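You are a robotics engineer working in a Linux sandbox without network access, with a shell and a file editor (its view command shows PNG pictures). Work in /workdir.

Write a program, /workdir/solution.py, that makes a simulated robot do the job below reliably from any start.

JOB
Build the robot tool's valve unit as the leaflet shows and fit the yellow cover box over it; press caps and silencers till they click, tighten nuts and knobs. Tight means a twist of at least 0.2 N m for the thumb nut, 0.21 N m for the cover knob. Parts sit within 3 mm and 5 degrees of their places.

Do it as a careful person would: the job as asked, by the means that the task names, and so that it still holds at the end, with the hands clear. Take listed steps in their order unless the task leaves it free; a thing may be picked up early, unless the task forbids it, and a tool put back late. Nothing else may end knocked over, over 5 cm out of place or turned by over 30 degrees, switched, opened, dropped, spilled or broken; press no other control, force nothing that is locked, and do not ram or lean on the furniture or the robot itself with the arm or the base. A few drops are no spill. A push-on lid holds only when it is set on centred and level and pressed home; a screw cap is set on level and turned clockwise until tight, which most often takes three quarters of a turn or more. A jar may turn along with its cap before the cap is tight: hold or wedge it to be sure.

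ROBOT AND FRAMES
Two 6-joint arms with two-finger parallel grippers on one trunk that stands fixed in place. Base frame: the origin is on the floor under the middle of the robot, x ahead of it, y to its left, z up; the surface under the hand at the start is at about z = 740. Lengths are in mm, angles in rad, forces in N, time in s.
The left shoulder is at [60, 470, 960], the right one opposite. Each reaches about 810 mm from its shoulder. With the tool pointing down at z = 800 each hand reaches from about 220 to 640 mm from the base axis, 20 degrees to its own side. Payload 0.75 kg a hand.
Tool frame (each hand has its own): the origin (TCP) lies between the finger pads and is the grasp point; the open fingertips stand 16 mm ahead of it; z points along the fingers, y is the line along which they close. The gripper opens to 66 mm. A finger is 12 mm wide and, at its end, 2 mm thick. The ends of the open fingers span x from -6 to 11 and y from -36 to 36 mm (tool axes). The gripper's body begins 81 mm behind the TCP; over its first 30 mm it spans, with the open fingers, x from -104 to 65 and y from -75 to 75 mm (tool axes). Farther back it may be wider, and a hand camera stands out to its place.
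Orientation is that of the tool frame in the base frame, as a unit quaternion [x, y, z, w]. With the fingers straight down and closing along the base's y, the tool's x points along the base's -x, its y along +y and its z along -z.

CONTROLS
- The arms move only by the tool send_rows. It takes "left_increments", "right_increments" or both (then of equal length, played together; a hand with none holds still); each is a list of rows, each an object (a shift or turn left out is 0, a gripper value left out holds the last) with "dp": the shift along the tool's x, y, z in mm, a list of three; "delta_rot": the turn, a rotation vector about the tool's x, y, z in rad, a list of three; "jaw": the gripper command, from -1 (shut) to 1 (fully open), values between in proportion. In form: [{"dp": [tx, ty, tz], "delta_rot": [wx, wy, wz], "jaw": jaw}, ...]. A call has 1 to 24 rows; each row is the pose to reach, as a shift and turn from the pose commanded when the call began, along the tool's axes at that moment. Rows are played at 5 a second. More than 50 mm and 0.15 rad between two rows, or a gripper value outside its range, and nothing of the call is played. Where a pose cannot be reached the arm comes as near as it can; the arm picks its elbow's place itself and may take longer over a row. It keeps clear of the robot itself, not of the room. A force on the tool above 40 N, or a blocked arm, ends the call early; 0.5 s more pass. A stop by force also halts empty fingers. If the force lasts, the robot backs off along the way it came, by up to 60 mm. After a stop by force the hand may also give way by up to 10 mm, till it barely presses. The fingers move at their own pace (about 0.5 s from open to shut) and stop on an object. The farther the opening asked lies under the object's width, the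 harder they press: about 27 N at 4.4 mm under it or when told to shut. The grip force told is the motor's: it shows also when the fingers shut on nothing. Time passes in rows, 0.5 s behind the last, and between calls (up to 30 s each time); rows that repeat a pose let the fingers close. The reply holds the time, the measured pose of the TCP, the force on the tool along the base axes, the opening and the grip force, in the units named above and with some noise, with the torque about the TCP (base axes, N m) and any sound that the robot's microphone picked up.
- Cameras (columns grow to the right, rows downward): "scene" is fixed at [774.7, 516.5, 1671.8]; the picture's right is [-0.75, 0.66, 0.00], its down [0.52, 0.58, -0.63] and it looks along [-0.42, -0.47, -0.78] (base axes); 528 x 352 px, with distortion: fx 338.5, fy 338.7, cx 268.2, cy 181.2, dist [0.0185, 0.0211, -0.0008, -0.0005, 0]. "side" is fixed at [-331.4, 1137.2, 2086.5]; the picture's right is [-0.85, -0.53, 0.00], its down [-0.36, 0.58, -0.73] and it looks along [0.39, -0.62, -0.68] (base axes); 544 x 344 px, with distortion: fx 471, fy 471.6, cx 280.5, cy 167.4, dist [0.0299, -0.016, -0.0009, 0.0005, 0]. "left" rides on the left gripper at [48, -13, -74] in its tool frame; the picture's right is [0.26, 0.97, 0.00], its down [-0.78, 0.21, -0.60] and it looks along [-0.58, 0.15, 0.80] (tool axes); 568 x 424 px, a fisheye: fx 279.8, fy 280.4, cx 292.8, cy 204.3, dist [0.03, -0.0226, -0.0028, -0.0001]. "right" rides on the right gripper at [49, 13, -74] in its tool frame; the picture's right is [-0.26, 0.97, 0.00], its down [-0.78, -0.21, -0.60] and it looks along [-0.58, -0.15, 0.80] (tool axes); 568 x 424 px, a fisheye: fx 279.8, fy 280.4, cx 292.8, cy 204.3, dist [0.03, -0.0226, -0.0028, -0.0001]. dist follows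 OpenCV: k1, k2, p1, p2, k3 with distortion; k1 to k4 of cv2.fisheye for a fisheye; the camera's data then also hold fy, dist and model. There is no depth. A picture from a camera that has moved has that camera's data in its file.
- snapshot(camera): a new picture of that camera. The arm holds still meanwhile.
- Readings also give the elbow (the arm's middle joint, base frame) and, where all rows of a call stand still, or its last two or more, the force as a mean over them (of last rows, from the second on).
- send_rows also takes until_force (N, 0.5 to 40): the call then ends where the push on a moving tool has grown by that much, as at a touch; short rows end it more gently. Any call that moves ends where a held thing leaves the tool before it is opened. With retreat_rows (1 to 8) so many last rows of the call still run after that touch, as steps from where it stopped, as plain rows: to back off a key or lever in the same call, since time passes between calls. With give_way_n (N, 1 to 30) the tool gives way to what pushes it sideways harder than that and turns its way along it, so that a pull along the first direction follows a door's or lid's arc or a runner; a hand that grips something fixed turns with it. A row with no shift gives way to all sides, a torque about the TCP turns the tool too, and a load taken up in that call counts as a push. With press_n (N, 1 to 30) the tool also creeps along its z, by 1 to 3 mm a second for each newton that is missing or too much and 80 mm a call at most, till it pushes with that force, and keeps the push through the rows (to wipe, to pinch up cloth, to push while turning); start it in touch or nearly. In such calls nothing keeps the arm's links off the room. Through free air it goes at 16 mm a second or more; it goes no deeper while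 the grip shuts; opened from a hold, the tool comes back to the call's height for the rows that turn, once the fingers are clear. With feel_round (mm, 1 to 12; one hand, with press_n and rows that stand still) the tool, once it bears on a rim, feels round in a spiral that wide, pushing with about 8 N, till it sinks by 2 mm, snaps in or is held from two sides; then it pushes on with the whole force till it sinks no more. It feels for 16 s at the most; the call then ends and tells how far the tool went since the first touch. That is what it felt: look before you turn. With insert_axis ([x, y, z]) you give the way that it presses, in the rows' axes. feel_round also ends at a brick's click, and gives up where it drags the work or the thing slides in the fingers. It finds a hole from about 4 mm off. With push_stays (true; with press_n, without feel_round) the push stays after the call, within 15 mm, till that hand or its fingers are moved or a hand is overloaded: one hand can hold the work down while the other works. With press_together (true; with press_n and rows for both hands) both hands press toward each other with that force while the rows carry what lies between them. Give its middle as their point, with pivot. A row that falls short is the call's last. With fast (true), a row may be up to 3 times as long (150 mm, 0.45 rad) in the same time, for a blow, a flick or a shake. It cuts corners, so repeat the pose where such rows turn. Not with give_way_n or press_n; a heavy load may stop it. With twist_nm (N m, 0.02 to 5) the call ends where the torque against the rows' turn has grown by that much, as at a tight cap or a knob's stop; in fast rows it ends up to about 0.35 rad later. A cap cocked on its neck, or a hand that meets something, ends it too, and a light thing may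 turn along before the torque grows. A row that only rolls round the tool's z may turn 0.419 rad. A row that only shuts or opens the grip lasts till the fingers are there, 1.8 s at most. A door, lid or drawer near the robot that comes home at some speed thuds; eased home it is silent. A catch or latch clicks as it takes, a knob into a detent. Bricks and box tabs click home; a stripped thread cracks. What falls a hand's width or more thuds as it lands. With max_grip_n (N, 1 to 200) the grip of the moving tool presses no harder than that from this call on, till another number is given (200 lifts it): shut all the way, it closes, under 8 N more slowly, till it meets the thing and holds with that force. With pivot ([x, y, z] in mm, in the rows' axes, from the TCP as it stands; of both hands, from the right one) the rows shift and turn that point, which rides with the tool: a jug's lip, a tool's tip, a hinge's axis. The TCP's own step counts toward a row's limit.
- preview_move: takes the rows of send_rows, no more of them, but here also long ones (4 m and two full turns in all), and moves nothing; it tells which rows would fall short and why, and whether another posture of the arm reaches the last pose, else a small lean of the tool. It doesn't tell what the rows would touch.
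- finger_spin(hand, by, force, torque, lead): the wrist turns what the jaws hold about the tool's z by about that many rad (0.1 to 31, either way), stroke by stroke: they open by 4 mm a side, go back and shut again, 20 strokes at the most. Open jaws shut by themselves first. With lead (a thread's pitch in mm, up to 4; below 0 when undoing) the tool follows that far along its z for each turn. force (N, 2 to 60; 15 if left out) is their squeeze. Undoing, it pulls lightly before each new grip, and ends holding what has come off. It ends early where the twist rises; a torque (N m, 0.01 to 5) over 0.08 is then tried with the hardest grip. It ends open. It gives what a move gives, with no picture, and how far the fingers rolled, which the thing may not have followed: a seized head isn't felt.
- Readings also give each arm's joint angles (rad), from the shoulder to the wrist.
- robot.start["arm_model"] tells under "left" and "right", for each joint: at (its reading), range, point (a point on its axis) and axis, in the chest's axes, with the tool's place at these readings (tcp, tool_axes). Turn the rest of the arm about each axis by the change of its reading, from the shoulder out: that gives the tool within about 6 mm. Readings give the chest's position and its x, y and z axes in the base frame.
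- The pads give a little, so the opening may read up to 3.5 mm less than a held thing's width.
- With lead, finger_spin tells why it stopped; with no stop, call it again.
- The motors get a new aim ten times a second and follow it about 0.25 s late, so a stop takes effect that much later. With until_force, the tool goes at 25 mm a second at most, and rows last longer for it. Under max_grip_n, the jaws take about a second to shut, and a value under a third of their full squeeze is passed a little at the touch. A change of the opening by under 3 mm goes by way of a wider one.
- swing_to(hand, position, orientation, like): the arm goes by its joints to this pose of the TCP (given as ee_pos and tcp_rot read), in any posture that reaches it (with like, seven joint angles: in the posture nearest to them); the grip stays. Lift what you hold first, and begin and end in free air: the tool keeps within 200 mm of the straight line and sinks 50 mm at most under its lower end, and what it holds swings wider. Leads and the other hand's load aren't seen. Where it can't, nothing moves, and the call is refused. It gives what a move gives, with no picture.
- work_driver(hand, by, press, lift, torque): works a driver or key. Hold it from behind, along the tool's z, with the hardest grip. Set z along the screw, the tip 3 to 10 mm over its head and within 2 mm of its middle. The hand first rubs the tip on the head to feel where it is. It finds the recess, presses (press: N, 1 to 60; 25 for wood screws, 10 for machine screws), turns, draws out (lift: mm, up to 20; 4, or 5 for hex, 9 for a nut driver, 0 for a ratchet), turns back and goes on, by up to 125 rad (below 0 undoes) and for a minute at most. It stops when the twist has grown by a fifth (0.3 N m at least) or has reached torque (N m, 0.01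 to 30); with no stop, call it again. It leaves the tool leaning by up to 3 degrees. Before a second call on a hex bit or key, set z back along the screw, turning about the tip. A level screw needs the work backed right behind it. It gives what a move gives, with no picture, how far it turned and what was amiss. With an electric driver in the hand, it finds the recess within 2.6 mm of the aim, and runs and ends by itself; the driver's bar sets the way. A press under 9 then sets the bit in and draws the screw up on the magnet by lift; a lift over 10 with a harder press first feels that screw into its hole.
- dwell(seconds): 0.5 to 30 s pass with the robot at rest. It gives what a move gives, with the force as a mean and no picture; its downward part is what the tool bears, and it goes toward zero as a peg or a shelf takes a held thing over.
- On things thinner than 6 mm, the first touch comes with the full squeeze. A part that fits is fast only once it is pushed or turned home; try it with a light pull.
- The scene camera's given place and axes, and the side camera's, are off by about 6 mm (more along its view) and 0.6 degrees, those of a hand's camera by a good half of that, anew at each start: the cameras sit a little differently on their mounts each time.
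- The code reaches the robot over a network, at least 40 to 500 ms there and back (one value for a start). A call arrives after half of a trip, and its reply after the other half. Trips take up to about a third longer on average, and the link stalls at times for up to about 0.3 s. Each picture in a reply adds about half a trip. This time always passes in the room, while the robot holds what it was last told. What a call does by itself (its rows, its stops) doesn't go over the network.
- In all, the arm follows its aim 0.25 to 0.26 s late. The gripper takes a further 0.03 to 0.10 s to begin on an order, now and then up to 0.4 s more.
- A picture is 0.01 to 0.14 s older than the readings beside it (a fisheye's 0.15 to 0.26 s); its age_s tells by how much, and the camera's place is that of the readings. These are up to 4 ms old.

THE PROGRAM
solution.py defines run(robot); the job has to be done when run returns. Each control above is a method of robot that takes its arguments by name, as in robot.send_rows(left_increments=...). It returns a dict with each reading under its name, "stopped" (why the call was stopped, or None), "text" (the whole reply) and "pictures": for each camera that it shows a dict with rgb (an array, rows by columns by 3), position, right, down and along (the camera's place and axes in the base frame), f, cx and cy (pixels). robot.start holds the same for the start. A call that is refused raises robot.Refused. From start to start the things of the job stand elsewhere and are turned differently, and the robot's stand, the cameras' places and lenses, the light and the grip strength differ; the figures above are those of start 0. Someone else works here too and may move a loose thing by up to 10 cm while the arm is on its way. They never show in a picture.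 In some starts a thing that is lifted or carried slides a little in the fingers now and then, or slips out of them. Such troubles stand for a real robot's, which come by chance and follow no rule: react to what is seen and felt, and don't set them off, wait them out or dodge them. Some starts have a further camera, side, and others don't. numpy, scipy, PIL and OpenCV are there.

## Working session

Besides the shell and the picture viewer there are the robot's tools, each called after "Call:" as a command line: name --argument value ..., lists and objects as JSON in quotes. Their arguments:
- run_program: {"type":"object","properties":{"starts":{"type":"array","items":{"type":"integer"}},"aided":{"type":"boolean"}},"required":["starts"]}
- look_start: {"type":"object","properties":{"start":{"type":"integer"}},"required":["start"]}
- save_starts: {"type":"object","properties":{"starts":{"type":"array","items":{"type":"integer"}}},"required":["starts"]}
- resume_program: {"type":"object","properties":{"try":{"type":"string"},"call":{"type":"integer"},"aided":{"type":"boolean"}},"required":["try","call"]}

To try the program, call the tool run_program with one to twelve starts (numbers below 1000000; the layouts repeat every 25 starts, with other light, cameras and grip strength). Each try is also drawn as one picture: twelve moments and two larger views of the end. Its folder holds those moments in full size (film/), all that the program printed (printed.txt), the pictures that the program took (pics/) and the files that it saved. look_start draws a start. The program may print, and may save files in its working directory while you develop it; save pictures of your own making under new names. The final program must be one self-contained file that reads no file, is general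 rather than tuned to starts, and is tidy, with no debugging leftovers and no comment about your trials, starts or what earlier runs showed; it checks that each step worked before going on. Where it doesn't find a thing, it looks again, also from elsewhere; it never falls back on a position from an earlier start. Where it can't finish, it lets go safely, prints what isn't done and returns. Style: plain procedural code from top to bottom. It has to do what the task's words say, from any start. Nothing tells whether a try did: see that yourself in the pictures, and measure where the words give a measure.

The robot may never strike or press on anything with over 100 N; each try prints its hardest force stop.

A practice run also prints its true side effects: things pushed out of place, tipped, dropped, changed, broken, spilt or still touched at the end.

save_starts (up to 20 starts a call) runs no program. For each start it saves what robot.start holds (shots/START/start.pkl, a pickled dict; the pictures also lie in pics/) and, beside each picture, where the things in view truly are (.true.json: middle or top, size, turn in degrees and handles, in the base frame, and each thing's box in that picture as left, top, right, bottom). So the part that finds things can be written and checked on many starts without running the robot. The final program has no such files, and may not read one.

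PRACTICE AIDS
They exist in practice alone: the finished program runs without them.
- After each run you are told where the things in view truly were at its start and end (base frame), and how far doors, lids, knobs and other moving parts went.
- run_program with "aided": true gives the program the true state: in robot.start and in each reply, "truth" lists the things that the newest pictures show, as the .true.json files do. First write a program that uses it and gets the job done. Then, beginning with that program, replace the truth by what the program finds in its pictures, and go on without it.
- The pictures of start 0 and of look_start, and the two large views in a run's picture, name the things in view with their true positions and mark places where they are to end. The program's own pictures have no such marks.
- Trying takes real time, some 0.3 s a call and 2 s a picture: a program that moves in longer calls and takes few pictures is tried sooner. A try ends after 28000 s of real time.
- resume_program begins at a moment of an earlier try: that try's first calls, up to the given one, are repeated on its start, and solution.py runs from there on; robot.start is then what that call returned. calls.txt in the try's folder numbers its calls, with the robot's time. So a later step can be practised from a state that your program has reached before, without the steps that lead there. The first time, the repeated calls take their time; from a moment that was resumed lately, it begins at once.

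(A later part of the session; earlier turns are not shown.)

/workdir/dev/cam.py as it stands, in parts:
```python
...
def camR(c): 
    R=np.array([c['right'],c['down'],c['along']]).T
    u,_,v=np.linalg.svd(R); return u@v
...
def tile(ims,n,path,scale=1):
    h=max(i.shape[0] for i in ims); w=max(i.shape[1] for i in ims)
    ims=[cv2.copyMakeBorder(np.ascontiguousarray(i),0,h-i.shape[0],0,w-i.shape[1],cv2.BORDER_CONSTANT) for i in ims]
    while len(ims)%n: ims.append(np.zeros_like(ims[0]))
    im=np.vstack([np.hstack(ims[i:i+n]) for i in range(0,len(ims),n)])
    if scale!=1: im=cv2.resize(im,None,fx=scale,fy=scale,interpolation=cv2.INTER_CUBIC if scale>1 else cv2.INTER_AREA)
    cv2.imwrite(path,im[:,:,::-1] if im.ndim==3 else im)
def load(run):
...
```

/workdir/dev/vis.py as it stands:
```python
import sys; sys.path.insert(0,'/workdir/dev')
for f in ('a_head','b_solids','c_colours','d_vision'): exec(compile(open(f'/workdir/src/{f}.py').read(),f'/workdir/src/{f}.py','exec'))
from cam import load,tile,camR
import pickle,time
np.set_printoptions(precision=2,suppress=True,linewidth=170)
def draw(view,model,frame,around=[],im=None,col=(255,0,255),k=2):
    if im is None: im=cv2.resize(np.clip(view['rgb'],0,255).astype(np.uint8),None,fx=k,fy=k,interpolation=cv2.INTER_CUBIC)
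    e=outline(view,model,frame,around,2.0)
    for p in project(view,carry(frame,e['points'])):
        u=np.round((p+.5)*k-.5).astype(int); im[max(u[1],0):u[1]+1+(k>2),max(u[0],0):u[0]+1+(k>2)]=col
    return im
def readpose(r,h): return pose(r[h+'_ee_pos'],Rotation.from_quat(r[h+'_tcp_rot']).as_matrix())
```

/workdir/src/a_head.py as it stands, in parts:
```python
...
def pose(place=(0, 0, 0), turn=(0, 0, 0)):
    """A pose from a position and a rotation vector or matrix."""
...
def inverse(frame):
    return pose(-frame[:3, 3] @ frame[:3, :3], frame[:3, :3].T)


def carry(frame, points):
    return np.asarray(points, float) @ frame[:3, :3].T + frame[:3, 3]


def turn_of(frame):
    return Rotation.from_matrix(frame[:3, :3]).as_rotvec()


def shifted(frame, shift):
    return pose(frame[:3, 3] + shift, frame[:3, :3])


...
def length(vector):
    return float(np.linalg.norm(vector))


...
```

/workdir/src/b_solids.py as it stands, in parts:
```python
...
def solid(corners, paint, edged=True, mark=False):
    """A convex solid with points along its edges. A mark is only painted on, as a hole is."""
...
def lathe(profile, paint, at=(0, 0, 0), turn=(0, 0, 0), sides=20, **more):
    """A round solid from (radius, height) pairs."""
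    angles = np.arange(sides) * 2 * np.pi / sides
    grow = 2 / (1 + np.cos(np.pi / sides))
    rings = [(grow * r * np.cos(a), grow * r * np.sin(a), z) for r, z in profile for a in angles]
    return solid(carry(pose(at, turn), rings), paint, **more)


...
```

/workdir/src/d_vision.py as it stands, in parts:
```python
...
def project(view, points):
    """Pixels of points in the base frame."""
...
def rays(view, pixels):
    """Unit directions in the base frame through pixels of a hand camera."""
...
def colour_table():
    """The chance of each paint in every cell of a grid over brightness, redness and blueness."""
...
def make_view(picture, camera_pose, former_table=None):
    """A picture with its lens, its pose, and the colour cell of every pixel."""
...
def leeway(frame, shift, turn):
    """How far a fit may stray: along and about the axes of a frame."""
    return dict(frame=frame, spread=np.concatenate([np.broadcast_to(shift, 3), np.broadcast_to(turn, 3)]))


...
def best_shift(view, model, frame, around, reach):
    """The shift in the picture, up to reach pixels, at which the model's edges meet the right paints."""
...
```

```bash
cd /workdir; cat >> dev/vis.py <<'E'
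CHANCE=colour_table()
def likeness(CH):
    L=np.sqrt(CH/CH.max(1,keepdims=True)); L[:,OTHER]=0.7; return L
LIKENESS=likeness(CHANCE)
def fitdims(make,par,obs,free=None,iters=5,sig=3.0,reaches=(3,2),verbose=True):
    """obs: dict(view,frame,around,prior,expected,arg)"""
    par=dict(par); par0=dict(par); free=free or list(par)
    for it in range(iters):
        H=np.eye(len(free))/sig**2; g=np.array([(par[k]-par0[k])/sig**2 for k in free]); rms=[]
        cache={}
        for o in obs:
            a=o.get('arg')
            if a not in cache: cache[a]=(make(par,a),[make({**par,k:par[k]+.02},a) for k in free])
            m,ms=cache[a]
            o.setdefault('expected',o['frame'])
            r=fit(o['view'],m,o['frame'],o.get('around',[]),o['prior'],reaches if it else (7,3.5,2),o['expected'])
            o['frame']=r['pose']; o['r']=r
            if r['count']<8 or r['share']<.3: continue
            e=r['edges']; w=r['weight']*(2.5*.5)**2
            def miss(mm,fr):
                P=np.zeros((len(e['tags']),3))
                for i in np.unique(e['tags'][:,0]):
                    k=e['tags'][:,0]==i; j=e['tags'][k,1]; c=mm[i]['corners']; en=m[i]['ends'][j]
                    P[k]=c[en[:,0]]+m[i]['share'][j]*(c[en[:,1]]-c[en[:,0]])
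                return ((project(o['view'],carry(fr,P))-r['target'])*e['normals']).sum(1)
            m0=miss(m,r['pose']); rms.append(np.sqrt((w*m0**2).sum()/w.sum()))
            Jp=np.array([(miss(x,r['pose'])-m0)/.02 for x in ms])
            ax=o['prior']['frame']; sp=o['prior']['spread']
            Jx=np.array([(miss(m,ax@pose(d[:3],d[3:])@inverse(ax)@r['pose'])-m0)/d.sum() for d in np.diag([.02]*3+[2e-4]*3)])
            st=inverse(ax)@r['pose']@inverse(o['expected'])@ax; st=np.r_[st[:3,3],turn_of(st)]
            Hx=(Jx*w)@Jx.T+np.diag(sp**-2.); C=(Jp*w)@Jx.T; gx=Jx@(w*m0)+st/sp**2
            H+=(Jp*w)@Jp.T-C@np.linalg.solve(Hx,C.T); g+=Jp@(w*m0)-C@np.linalg.solve(Hx,gx)
        d=-np.linalg.solve(H,g)
        for k,x in zip(free,d): par[k]+=float(np.clip(x,-1.5,1.5))
        if verbose: print(it,len(rms),'rms %.2f'%np.mean(rms),'share %.2f'%np.mean([o['r']['share'] for o in obs]),'step %.2f'%abs(d).max())
    sd=np.sqrt(np.diag(np.linalg.inv(H)))
    print({k:round(par[k],2) for k in par}); print('sd',{k:round(float(s),2) for k,s in zip(free,sd)})
    return par
def startpic(s,h):
    d=pickle.load(open(f'/workdir/shots/{s}/start.pkl','rb')); c=d['pictures'][h]; c['read']=d; c['hand']=h; return c
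def V(c,T=None,former=None): return make_view(c,pose(c['position'],camR(c)) if T is None else T,former)
E
cat > dev/t7.py <<'E'
exec(open('/workdir/dev/vis.py').read())
def make(p,w):
    out=[]
    for s in(1,-1):
        pts=[(p['a0'],0,16),(p['a1'],0,16),(p['a0'],p['t0'],16),(p['a1'],p['t0'],16),
             (p['b1'],p['yk'],-42),(p['b1'],p['tk'],-42),(p['c0'],p['yc'],-57),(p['c0'],p['tc'],-57)]
        out.append(solid([(x,s*(y+w/2+p['y0']),z) for x,y,z in pts],BLACK))
        out.append(lathe([(11.5,s*(w/2+4)),(11.5,s*(w/2+25))],BLACK,(20,0,-53),(-np.pi/2,0,0),sides=10,edged=False))
        out.append(box((-25,26),(s*(w/2+4),s*(w/2+27)),(-85,-55),BLACK,edged=False))
    return out
par=dict(a0=-2,a1=8,t0=2,b1=22,yk=4,tk=20,c0=-22,yc=6,tc=24,y0=0)
obs=[]
cs=[startpic(s,h) for s in range(25) for h in('left','right')]
for r in('3','7','13','17'): cs+=load('006_start'+r)[4:6]
for c in cs:
    v=V(c); T=readpose(c['read'],c['hand']); w=c['read'][c['hand']+'_width']; w=66 if w>60 else round(w)
    m=make(par,w)
    sh,sc=best_shift(v,m,T,[],24)
    p=carry(T,[0,0,0]); d=length(p-v['pose'][:3,3])
    T2=shifted(T,(rays(v,project(v,p)+sh)-rays(v,project(v,p)))*d)
    obs.append(dict(view=v,frame=T2,expected=T,prior=leeway(pose(v['pose'][:3,3],T[:3,:3]),2.5,.35*DEG),arg=w,c=c))
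par=fitdims(make,par,obs,iters=6)
E_=[]
for o in obs:
    D=inverse(o['expected'])@o['frame']; E_.append(np.r_[D[:3,3],turn_of(D)/DEG,o['r']['share'],(inverse(o['frame'])@o['view']['pose'])[:3,3],(inverse(o['expected'])@o['view']['pose'])[:3,3]])
E_=np.array(E_); print(E_[:12]); print(E_[50:]); print(E_[:50:2].mean(0),E_[:50:2].std(0),E_[1:50:2].mean(0),E_[1:50:2].std(0),sep='\n')
tile([draw(o['view'],make(par,o['arg']),o['frame'],k=2)[200:,:] for o in (obs[0],obs[7],obs[54],obs[55])],2,'tmp/a.png',.8)
E
time python3 dev/t7.py
```

```text
0 53 rms 0.28 share 0.47 step 0.57
1 53 rms 0.25 share 0.49 step 0.50
2 52 rms 0.24 share 0.52 step 0.53
3 53 rms 0.23 share 0.53 step 0.65
4 54 rms 0.23 share 0.55 step 0.54
5 54 rms 0.22 share 0.57 step 0.47
{'a0': -2.14, 'a1': 7.93, 't0': 1.56, 'b1': 20.65, 'yk': 4.14, 'tk': 23.27, 'c0': -22.5, 'yc': 5.13, 'tc': 24.0, 'y0': 0.29}
sd {'a0': 0.36, 'a1': 0.35, 't0': 0.16, 'b1': 0.35, 'yk': 0.12, 'tk': 0.3, 'c0': 0.45, 'yc': 0.13, 'tc': 3.0, 'y0': 0.05}
[[  0.28   0.77  -2.5   -0.05  -0.13  -0.2    0.64  48.25 -12.44 -71.87  48.65 -11.9  -74.26]
 [ -1.47   0.75  -0.75   0.    -0.03  -0.17   0.66  48.93  13.18 -73.87  47.54  13.79 -74.59]
 [  0.11   2.27  -1.89   0.01  -0.06  -0.18   0.59  48.96 -14.27 -72.5   49.1  -12.15 -74.34]
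 [  6.74   1.62   3.02  -0.03   0.37  -0.02   0.54  43.55  12.99 -76.54  49.8   14.56 -73.81]
 [  3.2   -2.18   1.55   0.22   0.22   0.1    0.68  45.44 -11.9  -75.81  48.37 -13.7  -74.48]
 [  0.15   3.01  -0.2   -0.08   0.09  -0.07   0.5   49.88   9.51 -74.59  49.92  12.35 -74.88]
 [  1.38  -2.08   0.68  -0.     0.07   0.15   0.68  48.07 -11.19 -75.26  49.39 -13.15 -74.64]
 [ -0.7    1.74   0.87  -0.04   0.05  -0.02   0.37  50.06  12.48 -75.63  49.29  14.15 -74.81]
 [ -1.47  -1.76   0.89   0.02   0.04   0.29   0.52  49.71 -11.11 -75.18  48.24 -12.59 -74.33]
 [  1.31  -2.55  -0.66   0.1    0.02   0.03   0.17  46.29  15.03 -73.91  47.57  12.64 -74.56]
 [  0.01  -1.13   0.63   0.19  -0.02   0.02   0.72  48.97 -12.59 -74.6   49.01 -13.45 -74.  ]
 [  2.83  -0.6    2.13  -0.06   0.18   0.05   0.43  46.87  13.89 -76.46  49.44  13.25 -74.5 ]]
[[  1.42  -2.45   1.22  -0.31  -0.03   0.1    0.76  47.92 -10.45 -75.69  49.39 -13.22 -74.39]
 [  1.64  -2.47   0.59  -0.04  -0.     0.07   0.82  47.78 -10.56 -75.09  49.44 -13.02 -74.49]
 [ -3.91   1.89  -3.48  -0.3   -0.3    0.05   0.72  51.32 -15.24 -71.    47.8  -13.67 -74.12]
 [ -4.66   2.75  -2.04  -0.21  -0.16  -0.     0.79  52.25 -16.16 -72.29  47.8  -13.67 -74.12]
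 [  0.62   0.22   0.68  -0.37  -0.03   0.01   0.84  48.57 -11.19 -75.17  49.23 -11.45 -74.39]
 [  0.85   0.13  -0.1    0.05  -0.11  -0.1    0.76  48.26 -11.57 -74.37  49.23 -11.45 -74.39]
 [ -3.7   -1.77  -0.05  -0.07  -0.18   0.08   0.57  51.92 -11.82 -74.31  48.47 -13.61 -74.18]
 [ -3.19  -1.81  -0.79  -0.09  -0.18   0.04   0.75  51.43 -11.61 -73.57  48.49 -13.51 -74.18]]
[  0.43  -0.5    0.54   0.02   0.05   0.04   0.63  48.44 -12.39 -74.84  48.81 -12.83 -74.35]
[1.99 1.81 1.54 0.12 0.1  0.12 0.08 1.79 1.7  1.43 0.51 0.71 0.23]
[  0.22   0.11   0.55   0.02   0.04  -0.04   0.44  48.52  13.16 -75.08  48.69  13.26 -74.56]
[2.59 1.69 1.18 0.1  0.11 0.11 0.15 2.24 1.45 1.07 0.81 0.85 0.24]
real	0m18.551s
user	0m17.195s
sys	0m1.364s
```

View /workdir/tmp/a.png

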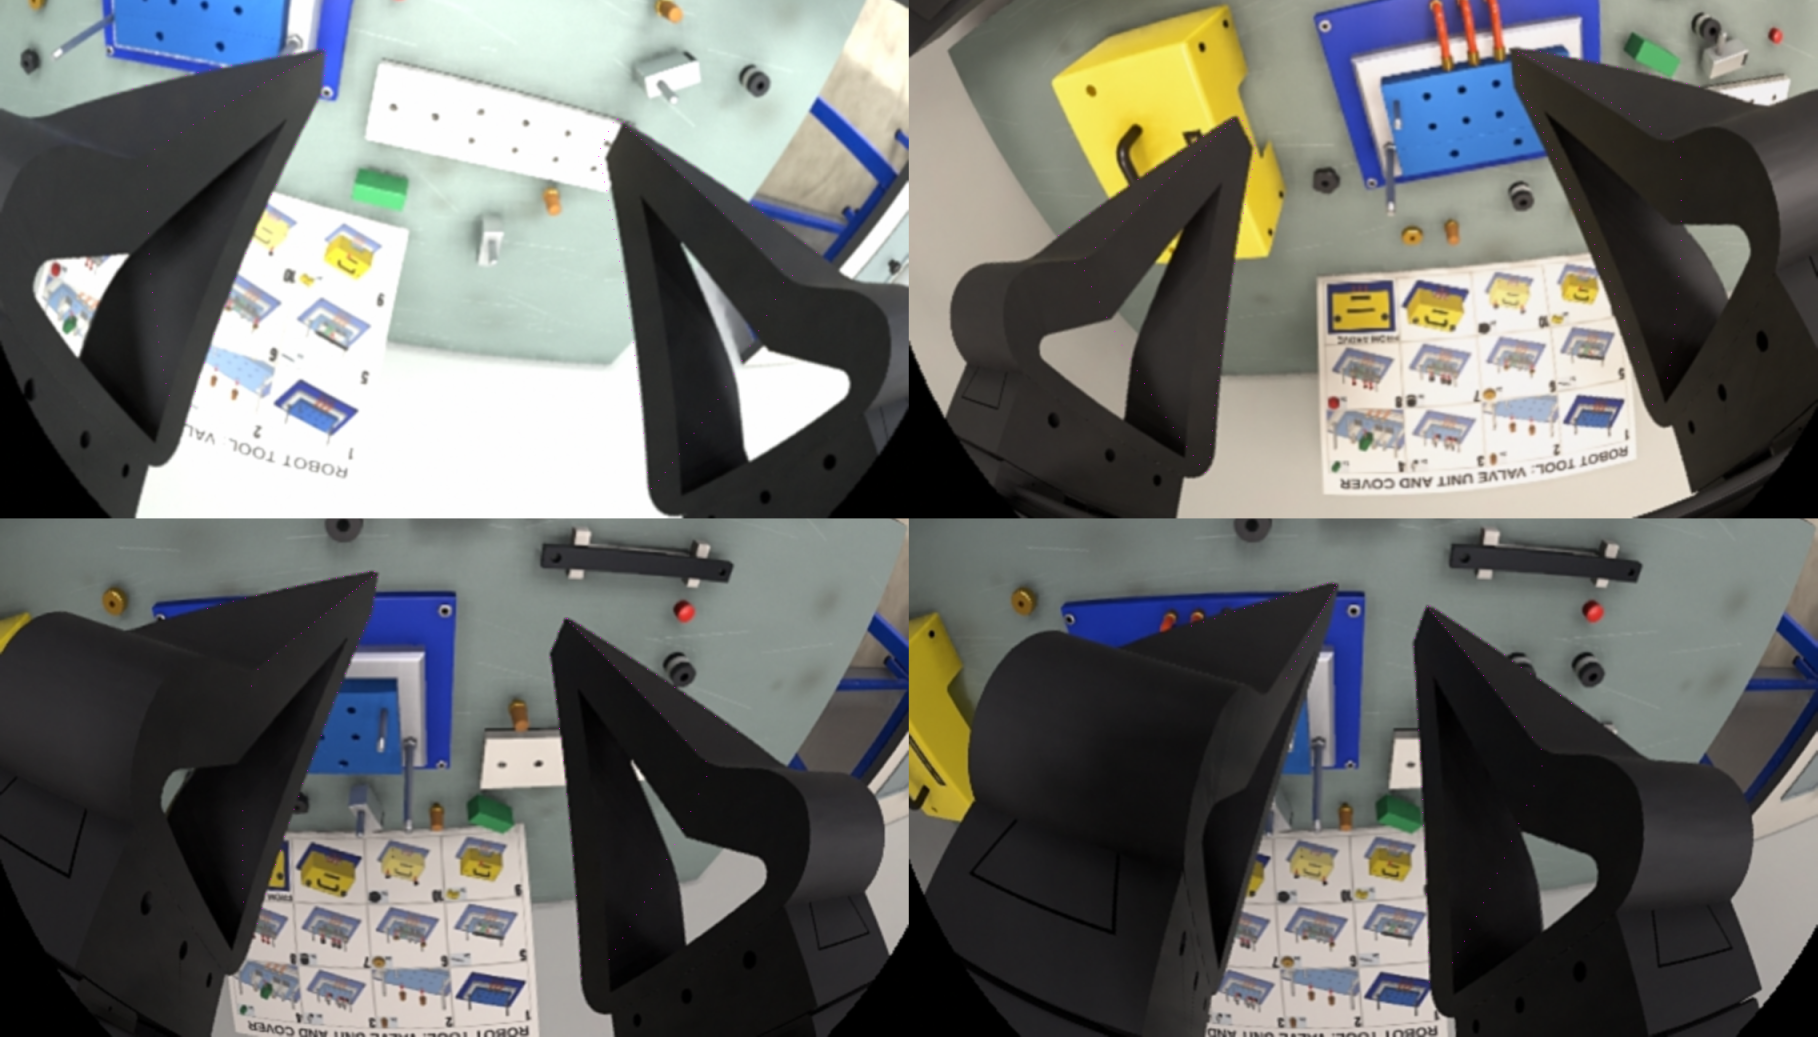

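```bash
cd /workdir; ls; ls src dev runs tmp; wc -l src/* dev/*; cat src/a_head.py src/b_solids.py src/c_colours.py
```

```text
dev
pics
runs
shots
solution.py
src
start0
tmp
dev:
__pycache__
cam.py
lib.py
t1.py
t2.py
t3.py
t4.py
t5.py
t6.py
t7.py
vis.py

runs:
003_start4
004_start0
005_start0
006_start13
006_start17
006_start3
006_start7

src:
a_head.py
b_solids.py
c_colours.py
d_vision.py

tmp:
a.png
b.png
ba.pkl
c.png
d.png
scenes0.png
scenes1.png
scenes2.png
     72 src/a_head.py
     45 src/b_solids.py
     21 src/c_colours.py
    222 src/d_vision.py
      0 dev/__pycache__
     54 dev/cam.py
     56 dev/lib.py
     17 dev/t1.py
     78 dev/t2.py
     15 dev/t3.py
     11 dev/t4.py
     15 dev/t5.py
     17 dev/t6.py
     27 dev/t7.py
     53 dev/vis.py
    703 total
"""Builds the valve unit as the leaflet shows it and fits the cover over it.

Every part is modelled as a few convex solids. The hand cameras find parts, the
fixture and the part in the hand by fitting these models to the pictures, so each
move is made relative to what is seen. Lengths are in mm, angles in rad.
"""
import itertools

import cv2
import numpy as np
from scipy.optimize import least_squares
from scipy.spatial import ConvexHull
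from scipy.spatial.transform import Rotation

cv2.setNumThreads(1)

TABLE_Z = 740.0
DEG = np.pi / 180
X, Y, Z = np.eye(3)


# ------------------------------------------------------------------ poses (4 x 4 matrices)

def pose(place=(0, 0, 0), turn=(0, 0, 0)):
    """A pose from a position and a rotation vector or matrix."""
    turn = np.asarray(turn, float)
    frame = np.eye(4)
    frame[:3, :3] = turn if turn.ndim == 2 else cv2.Rodrigues(turn)[0]
    frame[:3, 3] = place
    return frame


def spin(axis, angle):
    return pose(turn=axis * angle)


def inverse(frame):
    return pose(-frame[:3, 3] @ frame[:3, :3], frame[:3, :3].T)


def carry(frame, points):
    return np.asarray(points, float) @ frame[:3, :3].T + frame[:3, 3]


def turn_of(frame):
    return Rotation.from_matrix(frame[:3, :3]).as_rotvec()


def shifted(frame, shift):
    return pose(frame[:3, 3] + shift, frame[:3, :3])


def turned(frame, turn, pivot):
    """The pose after a turn (rotation vector) about a point."""
    return pose(pivot, turn) @ pose(-np.asarray(pivot, float)) @ frame


def length(vector):
    return float(np.linalg.norm(vector))


def unit(vectors):
    return vectors / (np.linalg.norm(vectors, axis=-1, keepdims=True) + 1e-12)


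def wrap(angle):
    return (angle + np.pi) % (2 * np.pi) - np.pi


def angle_between(one, other):
    return float(np.arccos(np.clip(unit(one) @ unit(other), -1, 1)))


# ------------------------------------------------------------------ models of the things

TABLE, BLACK, METAL, WHITE, RED, ORANGE, BRASS, GREEN, YELLOW, NAVY, BLUE, HOLE, OTHER = range(13)


def solid(corners, paint, edged=True, mark=False):
    """A convex solid with points along its edges. A mark is only painted on, as a hole is."""
    corners = np.asarray(corners, float)
    hull = ConvexHull(corners)
    _, first, face = np.unique(np.round(hull.equations, 3) + 0.0, axis=0, return_index=True, return_inverse=True)
    planes, face = hull.equations[first], face.ravel()
    samples = []
    for one, others in enumerate(hull.neighbors):
        for opposite, other in enumerate(others):
            if face[one] < face[other]:
                a, b = np.delete(hull.simplices[one], opposite)
                count = max(1, round(length(corners[a] - corners[b]) / 2.5))
                samples += [(a, b, face[one], face[other], (k + 0.5) / count) for k in range(count)]
    samples = np.array(samples)
    ends, faces, share = samples[:, :2].astype(int), samples[:, 2:4].astype(int), samples[:, 4:]
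    way = corners[ends[:, 1]] - corners[ends[:, 0]]
    middle = (corners.min(0) + corners.max(0)) / 2
    return dict(corners=corners, planes=planes, paint=paint, edged=edged, mark=mark, middle=middle,
                radius=np.linalg.norm(corners - middle, axis=1).max(), faces=faces,
                ends=ends, share=share,  # DEV
                points=corners[ends[:, 0]] + share * way, ways=unit(way),
                sharp=(planes[faces[:, 0], :3] * planes[faces[:, 1], :3]).sum(1) < 0.55)


def box(xs, ys, zs, paint, **more):
    return solid(list(itertools.product(xs, ys, zs)), paint, **more)


def lathe(profile, paint, at=(0, 0, 0), turn=(0, 0, 0), sides=20, **more):
    """A round solid from (radius, height) pairs."""
    angles = np.arange(sides) * 2 * np.pi / sides
    grow = 2 / (1 + np.cos(np.pi / sides))
    rings = [(grow * r * np.cos(a), grow * r * np.sin(a), z) for r, z in profile for a in angles]
    return solid(carry(pose(at, turn), rings), paint, **more)


def hole(radius, at, paint=HOLE, turn=(0, 0, 0)):
    return lathe([(radius, -0.02), (radius, 0.02)], paint, at, turn, sides=12, mark=True)


# Colours relative to the table's: paint, weight, middle and spread of (brightness, redness, blueness).
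COLOURS = [
    (TABLE, 0.8, (0.0, 0.0, 0.0), (0.2, 0.015, 0.015)),
    (TABLE, 0.2, (-0.4, 0.0, 0.0), (0.2, 0.02, 0.02)),
    (BLACK, 1.0, (-1.1, 0.05, 0.05), (0.35, 0.04, 0.04)),
    (METAL, 1.0, (0.1, 0.06, 0.05), (0.35, 0.035, 0.035)),
    (WHITE, 1.0, (0.5, 0.08, 0.03), (0.15, 0.035, 0.035)),
    (RED, 1.0, (-0.2, 1.0, 0.05), (0.25, 0.25, 0.06)),
    (ORANGE, 1.0, (-0.1, 0.5, -0.25), (0.3, 0.1, 0.07)),
    (BRASS, 1.0, (-0.2, 0.3, -0.45), (0.4, 0.1, 0.12)),
    (GREEN, 1.0, (-0.4, -0.4, -0.3), (0.3, 0.12, 0.1)),
    (YELLOW, 1.0, (0.1, 0.2, -0.75), (0.3, 0.08, 0.15)),
    (NAVY, 1.0, (-0.4, -0.05, 0.8), (0.3, 0.08, 0.25)),
    (BLUE, 1.0, (0.0, -0.35, 0.5), (0.3, 0.1, 0.15)),
    (HOLE, 1.0, (-1.3, -0.1, 0.4), (0.4, 0.1, 0.2)),
]
COLOUR_CELLS = 80
COLOUR_LOW = np.float32([-2.6, -0.75, -1.1])
COLOUR_STEP = np.float32([0.047, 0.027, 0.03])
wc: dev/__pycache__: Is a directory
```

```bash
cd /workdir; cat src/d_vision.py; cat dev/vis.py
```

```text
# ------------------------------------------------------------------ pictures

def project(view, points):
    """Pixels of points in the base frame."""
    local = (points - view["pose"][:3, 3]) @ view["pose"][:3, :3]
    k = view["dist"]
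    off = np.hypot(local[..., 0], local[..., 1]) + 1e-9
    angle = np.arctan2(off, local[..., 2])
    if view["model"] == "fisheye":
        square = np.minimum(angle, 1.3) ** 2
        bent = angle * (1 + square * (k[0] + square * (k[1] + square * (k[2] + square * k[3]))))
    else:
        flat = np.tan(np.minimum(angle, 1.2))
        bent = flat * (1 + flat ** 2 * (k[0] + flat ** 2 * k[1]))
    return local[..., :2] * (bent / off)[..., None] * view["focal"] + view["centre"]


def rays(view, pixels):
    """Unit directions in the base frame through pixels of a hand camera."""
    flat = (pixels - view["centre"]) / view["focal"]
    k = view["dist"]
    bent = np.hypot(flat[..., 0], flat[..., 1]) + 1e-9
    angle = bent
    for _ in range(4):
        square = np.minimum(angle, 1.3) ** 2
        angle = bent / (1 + square * (k[0] + square * (k[1] + square * (k[2] + square * k[3]))))
    local = np.concatenate([flat * (np.sin(angle) / bent)[..., None], np.cos(angle)[..., None]], -1)
    return local @ view["pose"][:3, :3].T


def on_level(view, pixels, z):
    """Where the rays through pixels meet a level plane."""
    way, eye = rays(view, pixels), view["pose"][:3, 3]
    return eye + way * ((z - eye[2]) / np.minimum(way[..., 2], -1e-3))[..., None]


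def in_picture(view, pixels, margin=3):
    rows, columns = view["rgb"].shape[:2]
    return ((pixels > margin).all(-1) & (pixels < (columns - 1 - margin, rows - 1 - margin)).all(-1)
            & (np.linalg.norm(pixels - view["centre"], axis=-1) < 1.03 * view["focal"][0] - margin))


def colour_table():
    """The chance of each paint in every cell of a grid over brightness, redness and blueness."""
    axes = [low + step * np.arange(COLOUR_CELLS) for low, step in zip(COLOUR_LOW, COLOUR_STEP)]
    grid = np.stack(np.meshgrid(*axes, indexing="ij"), -1).reshape(-1, 3)
    density = np.full((len(grid), OTHER + 1), 1e-4)
    density[:, OTHER] = 0.01
    for paint, weight, middle, spread in COLOURS:
        density[:, paint] += weight / np.prod(spread) * (1 + (((grid - middle) / spread) ** 2).sum(1) / 8) ** -5.5 / 12
    return (density / density.sum(1, keepdims=True)).astype(np.float32)


def colour_features(rgb, table_colour):
    """Brightness, redness and blueness, all relative to the table's colour."""
    red, green, blue = np.moveaxis(rgb / np.float32(table_colour), -1, 0)
    mean = (red + green + blue) / 3
    return np.stack([np.log(mean + 0.05), (red - green) / (mean + 0.3), (blue - green) / (mean + 0.3)], -1)


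def make_view(picture, camera_pose, former_table=None):
    """A picture with its lens, its pose, and the colour cell of every pixel."""
    view = dict(rgb=cv2.GaussianBlur(picture["rgb"].astype(np.float32), (0, 0), 0.6), pose=camera_pose,
                model=picture["model"], dist=picture["dist"], focal=np.array([picture["f"], picture["fy"]]),
                centre=np.array([picture["cx"], picture["cy"]]))
    pixels = np.mgrid[0:view["rgb"].shape[1]:5, 0:view["rgb"].shape[0]:5].reshape(2, -1).T
    colours = view["rgb"][pixels[:, 1], pixels[:, 0]] + 1
    tint = colours[:, [0, 2]] / colours[:, 1:2]
    usable = on_table(on_level(view, pixels, TABLE_Z)) & (colours[:, 1] > 62) & (colours[:, 1] < 245)
    if former_table is None:
        usable &= (abs(tint - (0.95, 0.92)) < 0.25).all(1)
        former_table = np.median(colours[usable], 0)
    usable &= (abs(tint - former_table[[0, 2]] / former_table[1]) < 0.035).all(1)
    view["table"] = np.median(colours[usable], 0) if usable.sum() > 200 else former_table
    cell = np.clip(np.round((colour_features(view["rgb"], view["table"]) - COLOUR_LOW) / COLOUR_STEP),
                   0, COLOUR_CELLS - 1).astype(np.int32)
    view["cell"] = (cell[..., 0] * COLOUR_CELLS + cell[..., 1]) * COLOUR_CELLS + cell[..., 2]
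    return view


def on_table(points):
    return (points[..., 0] > 180) & (points[..., 0] < 830) & (abs(points[..., 1]) < 680)


def cells_at(view, pixels):
    rows, columns = view["cell"].shape
    whole = np.round(pixels).astype(int)
    return view["cell"][np.clip(whole[..., 1], 0, rows - 1), np.clip(whole[..., 0], 0, columns - 1)]


def trace(view, scene, pixels):
    """What the pixels show of a scene, a list of (model, pose): depth, paint and index in the scene."""
    way, eye = rays(view, pixels), view["pose"][:3, 3]
    depth = np.full(len(way), np.inf)
    paint = np.where(on_table(on_level(view, pixels, TABLE_Z)), TABLE, OTHER)
    owner = np.full(len(way), -1)
    for index, (model, frame) in enumerate(scene):
        own_way, own_eye = way @ frame[:3, :3], (eye - frame[:3, 3]) @ frame[:3, :3]
        for piece in model:
            to_middle = piece["middle"] - own_eye
            clear = to_middle @ to_middle - piece["radius"] ** 2
            near = np.nonzero(own_way @ to_middle > (np.sqrt(clear) if clear > 0 else -np.inf))[0]
            if len(near):
                slope = own_way[near] @ piece["planes"][:, :3].T + 1e-12
                reach = -(piece["planes"][:, :3] @ own_eye + piece["planes"][:, 3]) / slope
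                enter = np.where(slope < 0, reach, -np.inf).max(1)
                hit = (enter < np.where(slope > 0, reach, np.inf).min(1)) & (enter > 0) & (enter < depth[near])
                depth[near[hit]], paint[near[hit]], owner[near[hit]] = enter[hit], piece["paint"], index
    return depth, paint, owner


def outline(view, model, frame, around, spacing=3.0):
    """The model's edges that the picture should show, with the paints on their two sides."""
    eye = view["pose"][:3, 3]
    own_eye = (eye - frame[:3, 3]) @ frame[:3, :3]
    points, ways = [np.zeros((0, 3))], [np.zeros((0, 3))]
    tags = [np.zeros((0, 2), int)]  # DEV
    for piece in model:
        if piece["edged"]:
            front = (piece["planes"][:, :3] @ own_eye + piece["planes"][:, 3] > 0)[piece["faces"]]
            shown = (front[:, 0] != front[:, 1]) | (front.all(1) & piece["sharp"])
            points.append(piece["points"][shown])
            ways.append(piece["ways"][shown])
            tags.append(np.c_[np.full(shown.sum(), [id(p) for p in model].index(id(piece))), np.nonzero(shown)[0]])  # DEV
    points, ways = np.concatenate(points), np.concatenate(ways)
    pixels = project(view, carry(frame, points))
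    along = project(view, carry(frame, points + 0.2 * ways)) - pixels
    normals = unit(along)[:, ::-1] * (1, -1)
    steep = np.linalg.norm(along, axis=1) * np.linalg.norm(points - own_eye, axis=1) < 0.04 * view["focal"][0]
    keep = np.nonzero(in_picture(view, pixels) & ~steep)[0]
    keep = keep[np.unique(np.floor(pixels[keep] / spacing) @ (1, 1000), return_index=True)[1]]
    points, pixels, normals = points[keep], pixels[keep], normals[keep]
    sides = np.concatenate([pixels - 1.3 * normals, pixels + 1.3 * normals])
    depth, paint, owner = (each.reshape(2, -1) for each in trace(view, [(model, frame)] + around, sides))
    distance = np.linalg.norm(points - own_eye, axis=1)
    seen = (depth.min(0) > 0.975 * distance - 1) & ((owner == 0) & (depth < 1.025 * distance + 1)).any(0)
    crease = (paint[0] == paint[1]) & (abs(np.minimum(depth[0], 1e4) - np.minimum(depth[1], 1e4)) < 0.05 * distance)
    return dict(points=points[seen], normals=normals[seen], paints=paint.T[seen], crease=crease[seen],
                tags=np.concatenate(tags)[keep][seen],  # DEV
                )


def match_edges(view, edges, frame, reach):
    """For each edge point the likeliest step in the picture along its normal, and how clear that is."""
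    pixels = project(view, carry(frame, edges["points"]))
    offsets = np.arange(-reach - 2.5, reach + 2.6, 0.5)
    line = pixels[:, None] + offsets[:, None] * edges["normals"][:, None]
    beside = edges["normals"][:, None, ::-1] * (1, -1)
    profile = sum(cv2.remap(view["rgb"], (line + k * beside).astype(np.float32), None, cv2.INTER_LINEAR)
                  for k in (-1, 0, 1)) / 3
    step = np.linalg.norm(profile[:, 2:] - profile[:, :-2], axis=2)[:, 3:-3]
    cells = cells_at(view, line)
    before = LIKENESS[cells[:, :-8], edges["paints"][:, :1]]
    after = LIKENESS[cells[:, 8:], edges["paints"][:, 1:]]
    contrast = step / (profile[:, 4:-4].mean(2) + 40)
    merit = (contrast / (contrast + 0.08) * (0.15 + before) * (0.15 + after))[:, 1:-1]
    peak = (step[:, 1:-1] >= step[:, :-2]) & (step[:, 1:-1] > step[:, 2:]) & (contrast[:, 1:-1] > 0.02)
    best = np.argmax(merit * peak * np.exp(-0.7 * (offsets[5:-5] / reach) ** 2), 1)
    each = np.arange(len(best))
    low, top, high = (step[each, best + k] for k in range(3))
    offset = offsets[5:-5][best] + 0.25 * np.clip((high - low) / np.maximum(2 * top - low - high, 1e-6), -1, 1)
    return pixels + offset[:, None] * edges["normals"], np.minimum((merit * peak)[each, best] / 0.5, 1)


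def leeway(frame, shift, turn):
    """How far a fit may stray: along and about the axes of a frame."""
    return dict(frame=frame, spread=np.concatenate([np.broadcast_to(shift, 3), np.broadcast_to(turn, 3)]))


def fit(view, model, frame, around, prior, reaches=(7, 3.5, 2), expected=None):
    """Moves a model's pose till its edges lie on those of the picture.

    Returns the pose, the share of the edges that were found, their number, and the pose's uncertainty.
    """
    axes, spread = prior["frame"], prior["spread"]
    base = inverse(axes) @ (frame if expected is None else expected)
    start = inverse(axes) @ frame @ inverse(base)
    state = np.concatenate([start[:3, 3], turn_of(start)])
    nudges = np.diag([0.05] * 3 + [5e-4] * 3)
    result = dict(pose=frame, share=0.0, count=0, doubt=spread)
    for reach in reaches:
        edges = outline(view, model, frame, around)
        if len(edges["points"]) < 6:
            return dict(result, share=0.0, count=0)
        target, clear = match_edges(view, edges, frame, reach)
        trust = clear * np.where(edges["crease"], 0.4, 1.0)
        for scale in np.geomspace(reach / 2, max(reach / 6, 0.5), 4):
            frames = np.array([axes @ pose(s[:3], s[3:]) @ base for s in np.vstack([state, state + nudges])])
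            points = edges["points"] @ frames[:, :3, :3].transpose(0, 2, 1) + frames[:, None, :3, 3]
            miss = ((project(view, points) - target) * edges["normals"]).sum(-1)
            slope = (miss[1:] - miss[0]) / np.diag(nudges)[:, None]
            weight = trust / (1 + (miss[0] / scale) ** 2) ** 2 / (2.5 * scale) ** 2
            normal = (slope * weight) @ slope.T + np.diag(spread ** -2.0)
            state = state - np.linalg.solve(normal, slope @ (weight * miss[0]) + state / spread ** 2)
        frame = axes @ pose(state[:3], state[3:]) @ base
        found = np.minimum(2 * clear, 1) * (abs(miss[0]) < 1.2)
        worth = np.where(edges["crease"], 0.3, 1.0)
        result = dict(pose=frame, share=float(found @ worth / worth.sum()), count=int(found.sum()),
                      doubt=np.sqrt(np.diag(np.linalg.inv(normal))), strayed=length(state / spread))
        result.update(edges=edges, target=target, weight=weight, miss=miss[0], clear=clear)  # DEV
    return result


def best_shift(view, model, frame, around, reach):
    """The shift in the picture, up to reach pixels, at which the model's edges meet the right paints."""
    edges = outline(view, model, frame, around, spacing=4.0)
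    use = np.nonzero(edges["paints"][:, 0] != edges["paints"][:, 1])[0]
    use = use[::1 + len(use) // 300]
    if len(use) < 6:
        return np.zeros(2), 0.0
    pixels, normals = project(view, carry(frame, edges["points"][use])), edges["normals"][use]
    best, score = np.zeros(2), 0.0
    for step, span in ((3, reach), (1, 3)):
        shifts = best + np.mgrid[-span:span + 1:step, -span:span + 1:step].reshape(2, -1).T
        gap = normals * (1 + 0.6 * step)
        scores = (LIKENESS[cells_at(view, pixels - gap + shifts[:, None]), edges["paints"][use, 0]]
                  * LIKENESS[cells_at(view, pixels + gap + shifts[:, None]), edges["paints"][use, 1]]).mean(1)
        scores *= 1 - 0.1 * (shifts ** 2).sum(1) / reach ** 2
        best, score = shifts[np.argmax(scores)], float(scores.max())
    return best, score

import sys; sys.path.insert(0,'/workdir/dev')
for f in ('a_head','b_solids','c_colours','d_vision'): exec(compile(open(f'/workdir/src/{f}.py').read(),f'/workdir/src/{f}.py','exec'))
from cam import load,tile,camR
import pickle,time
np.set_printoptions(precision=2,suppress=True,linewidth=170)
def draw(view,model,frame,around=[],im=None,col=(255,0,255),k=2):
    if im is None: im=cv2.resize(np.clip(view['rgb'],0,255).astype(np.uint8),None,fx=k,fy=k,interpolation=cv2.INTER_CUBIC)
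    e=outline(view,model,frame,around,2.0)
    for p in project(view,carry(frame,e['points'])):
        u=np.round((p+.5)*k-.5).astype(int); im[max(u[1],0):u[1]+1+(k>2),max(u[0],0):u[0]+1+(k>2)]=col
    return im
def readpose(r,h): return pose(r[h+'_ee_pos'],Rotation.from_quat(r[h+'_tcp_rot']).as_matrix())
CHANCE=colour_table()
def likeness(CH):
    L=np.sqrt(CH/CH.max(1,keepdims=True)); L[:,OTHER]=0.7; return L
LIKENESS=likeness(CHANCE)
def fitdims(make,par,obs,free=None,iters=5,sig=3.0,reaches=(3,2),verbose=True):
    """obs: dict(view,frame,around,prior,expected,arg)"""
    par=dict(par); par0=dict(par); free=free or list(par)
    for it in range(iters):
        H=np.eye(len(free))/sig**2; g=np.array([(par[k]-par0[k])/sig**2 for k in free]); rms=[]
        cache={}
        for o in obs:
            a=o.get('arg')
            if a not in cache: cache[a]=(make(par,a),[make({**par,k:par[k]+.02},a) for k in free])
            m,ms=cache[a]
            o.setdefault('expected',o['frame'])
            r=fit(o['view'],m,o['frame'],o.get('around',[]),o['prior'],reaches if it else (7,3.5,2),o['expected'])
            o['frame']=r['pose']; o['r']=r
            if r['count']<8 or r['share']<.3: continue
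            e=r['edges']; w=r['weight']*(2.5*.5)**2
            def miss(mm,fr):
                P=np.zeros((len(e['tags']),3))
                for i in np.unique(e['tags'][:,0]):
                    k=e['tags'][:,0]==i; j=e['tags'][k,1]; c=mm[i]['corners']; en=m[i]['ends'][j]
                    P[k]=c[en[:,0]]+m[i]['share'][j]*(c[en[:,1]]-c[en[:,0]])
                return ((project(o['view'],carry(fr,P))-r['target'])*e['normals']).sum(1)
            m0=miss(m,r['pose']); rms.append(np.sqrt((w*m0**2).sum()/w.sum()))
            Jp=np.array([(miss(x,r['pose'])-m0)/.02 for x in ms])
            ax=o['prior']['frame']; sp=o['prior']['spread']
            Jx=np.array([(miss(m,ax@pose(d[:3],d[3:])@inverse(ax)@r['pose'])-m0)/d.sum() for d in np.diag([.02]*3+[2e-4]*3)])
            st=inverse(ax)@r['pose']@inverse(o['expected'])@ax; st=np.r_[st[:3,3],turn_of(st)]
            Hx=(Jx*w)@Jx.T+np.diag(sp**-2.); C=(Jp*w)@Jx.T; gx=Jx@(w*m0)+st/sp**2
            H+=(Jp*w)@Jp.T-C@np.linalg.solve(Hx,C.T); g+=Jp@(w*m0)-C@np.linalg.solve(Hx,gx)
        d=-np.linalg.solve(H,g)
        for k,x in zip(free,d): par[k]+=float(np.clip(x,-1.5,1.5))
        if verbose: print(it,len(rms),'rms %.2f'%np.mean(rms),'share %.2f'%np.mean([o['r']['share'] for o in obs]),'step %.2f'%abs(d).max())
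    sd=np.sqrt(np.diag(np.linalg.inv(H)))
    print({k:round(par[k],2) for k in par}); print('sd',{k:round(float(s),2) for k,s in zip(free,sd)})
    return par
def startpic(s,h):
    d=pickle.load(open(f'/workdir/shots/{s}/start.pkl','rb')); c=d['pictures'][h]; c['read']=d; c['hand']=h; return c
def V(c,T=None,former=None): return make_view(c,pose(c['position'],camR(c)) if T is None else T,former)
```

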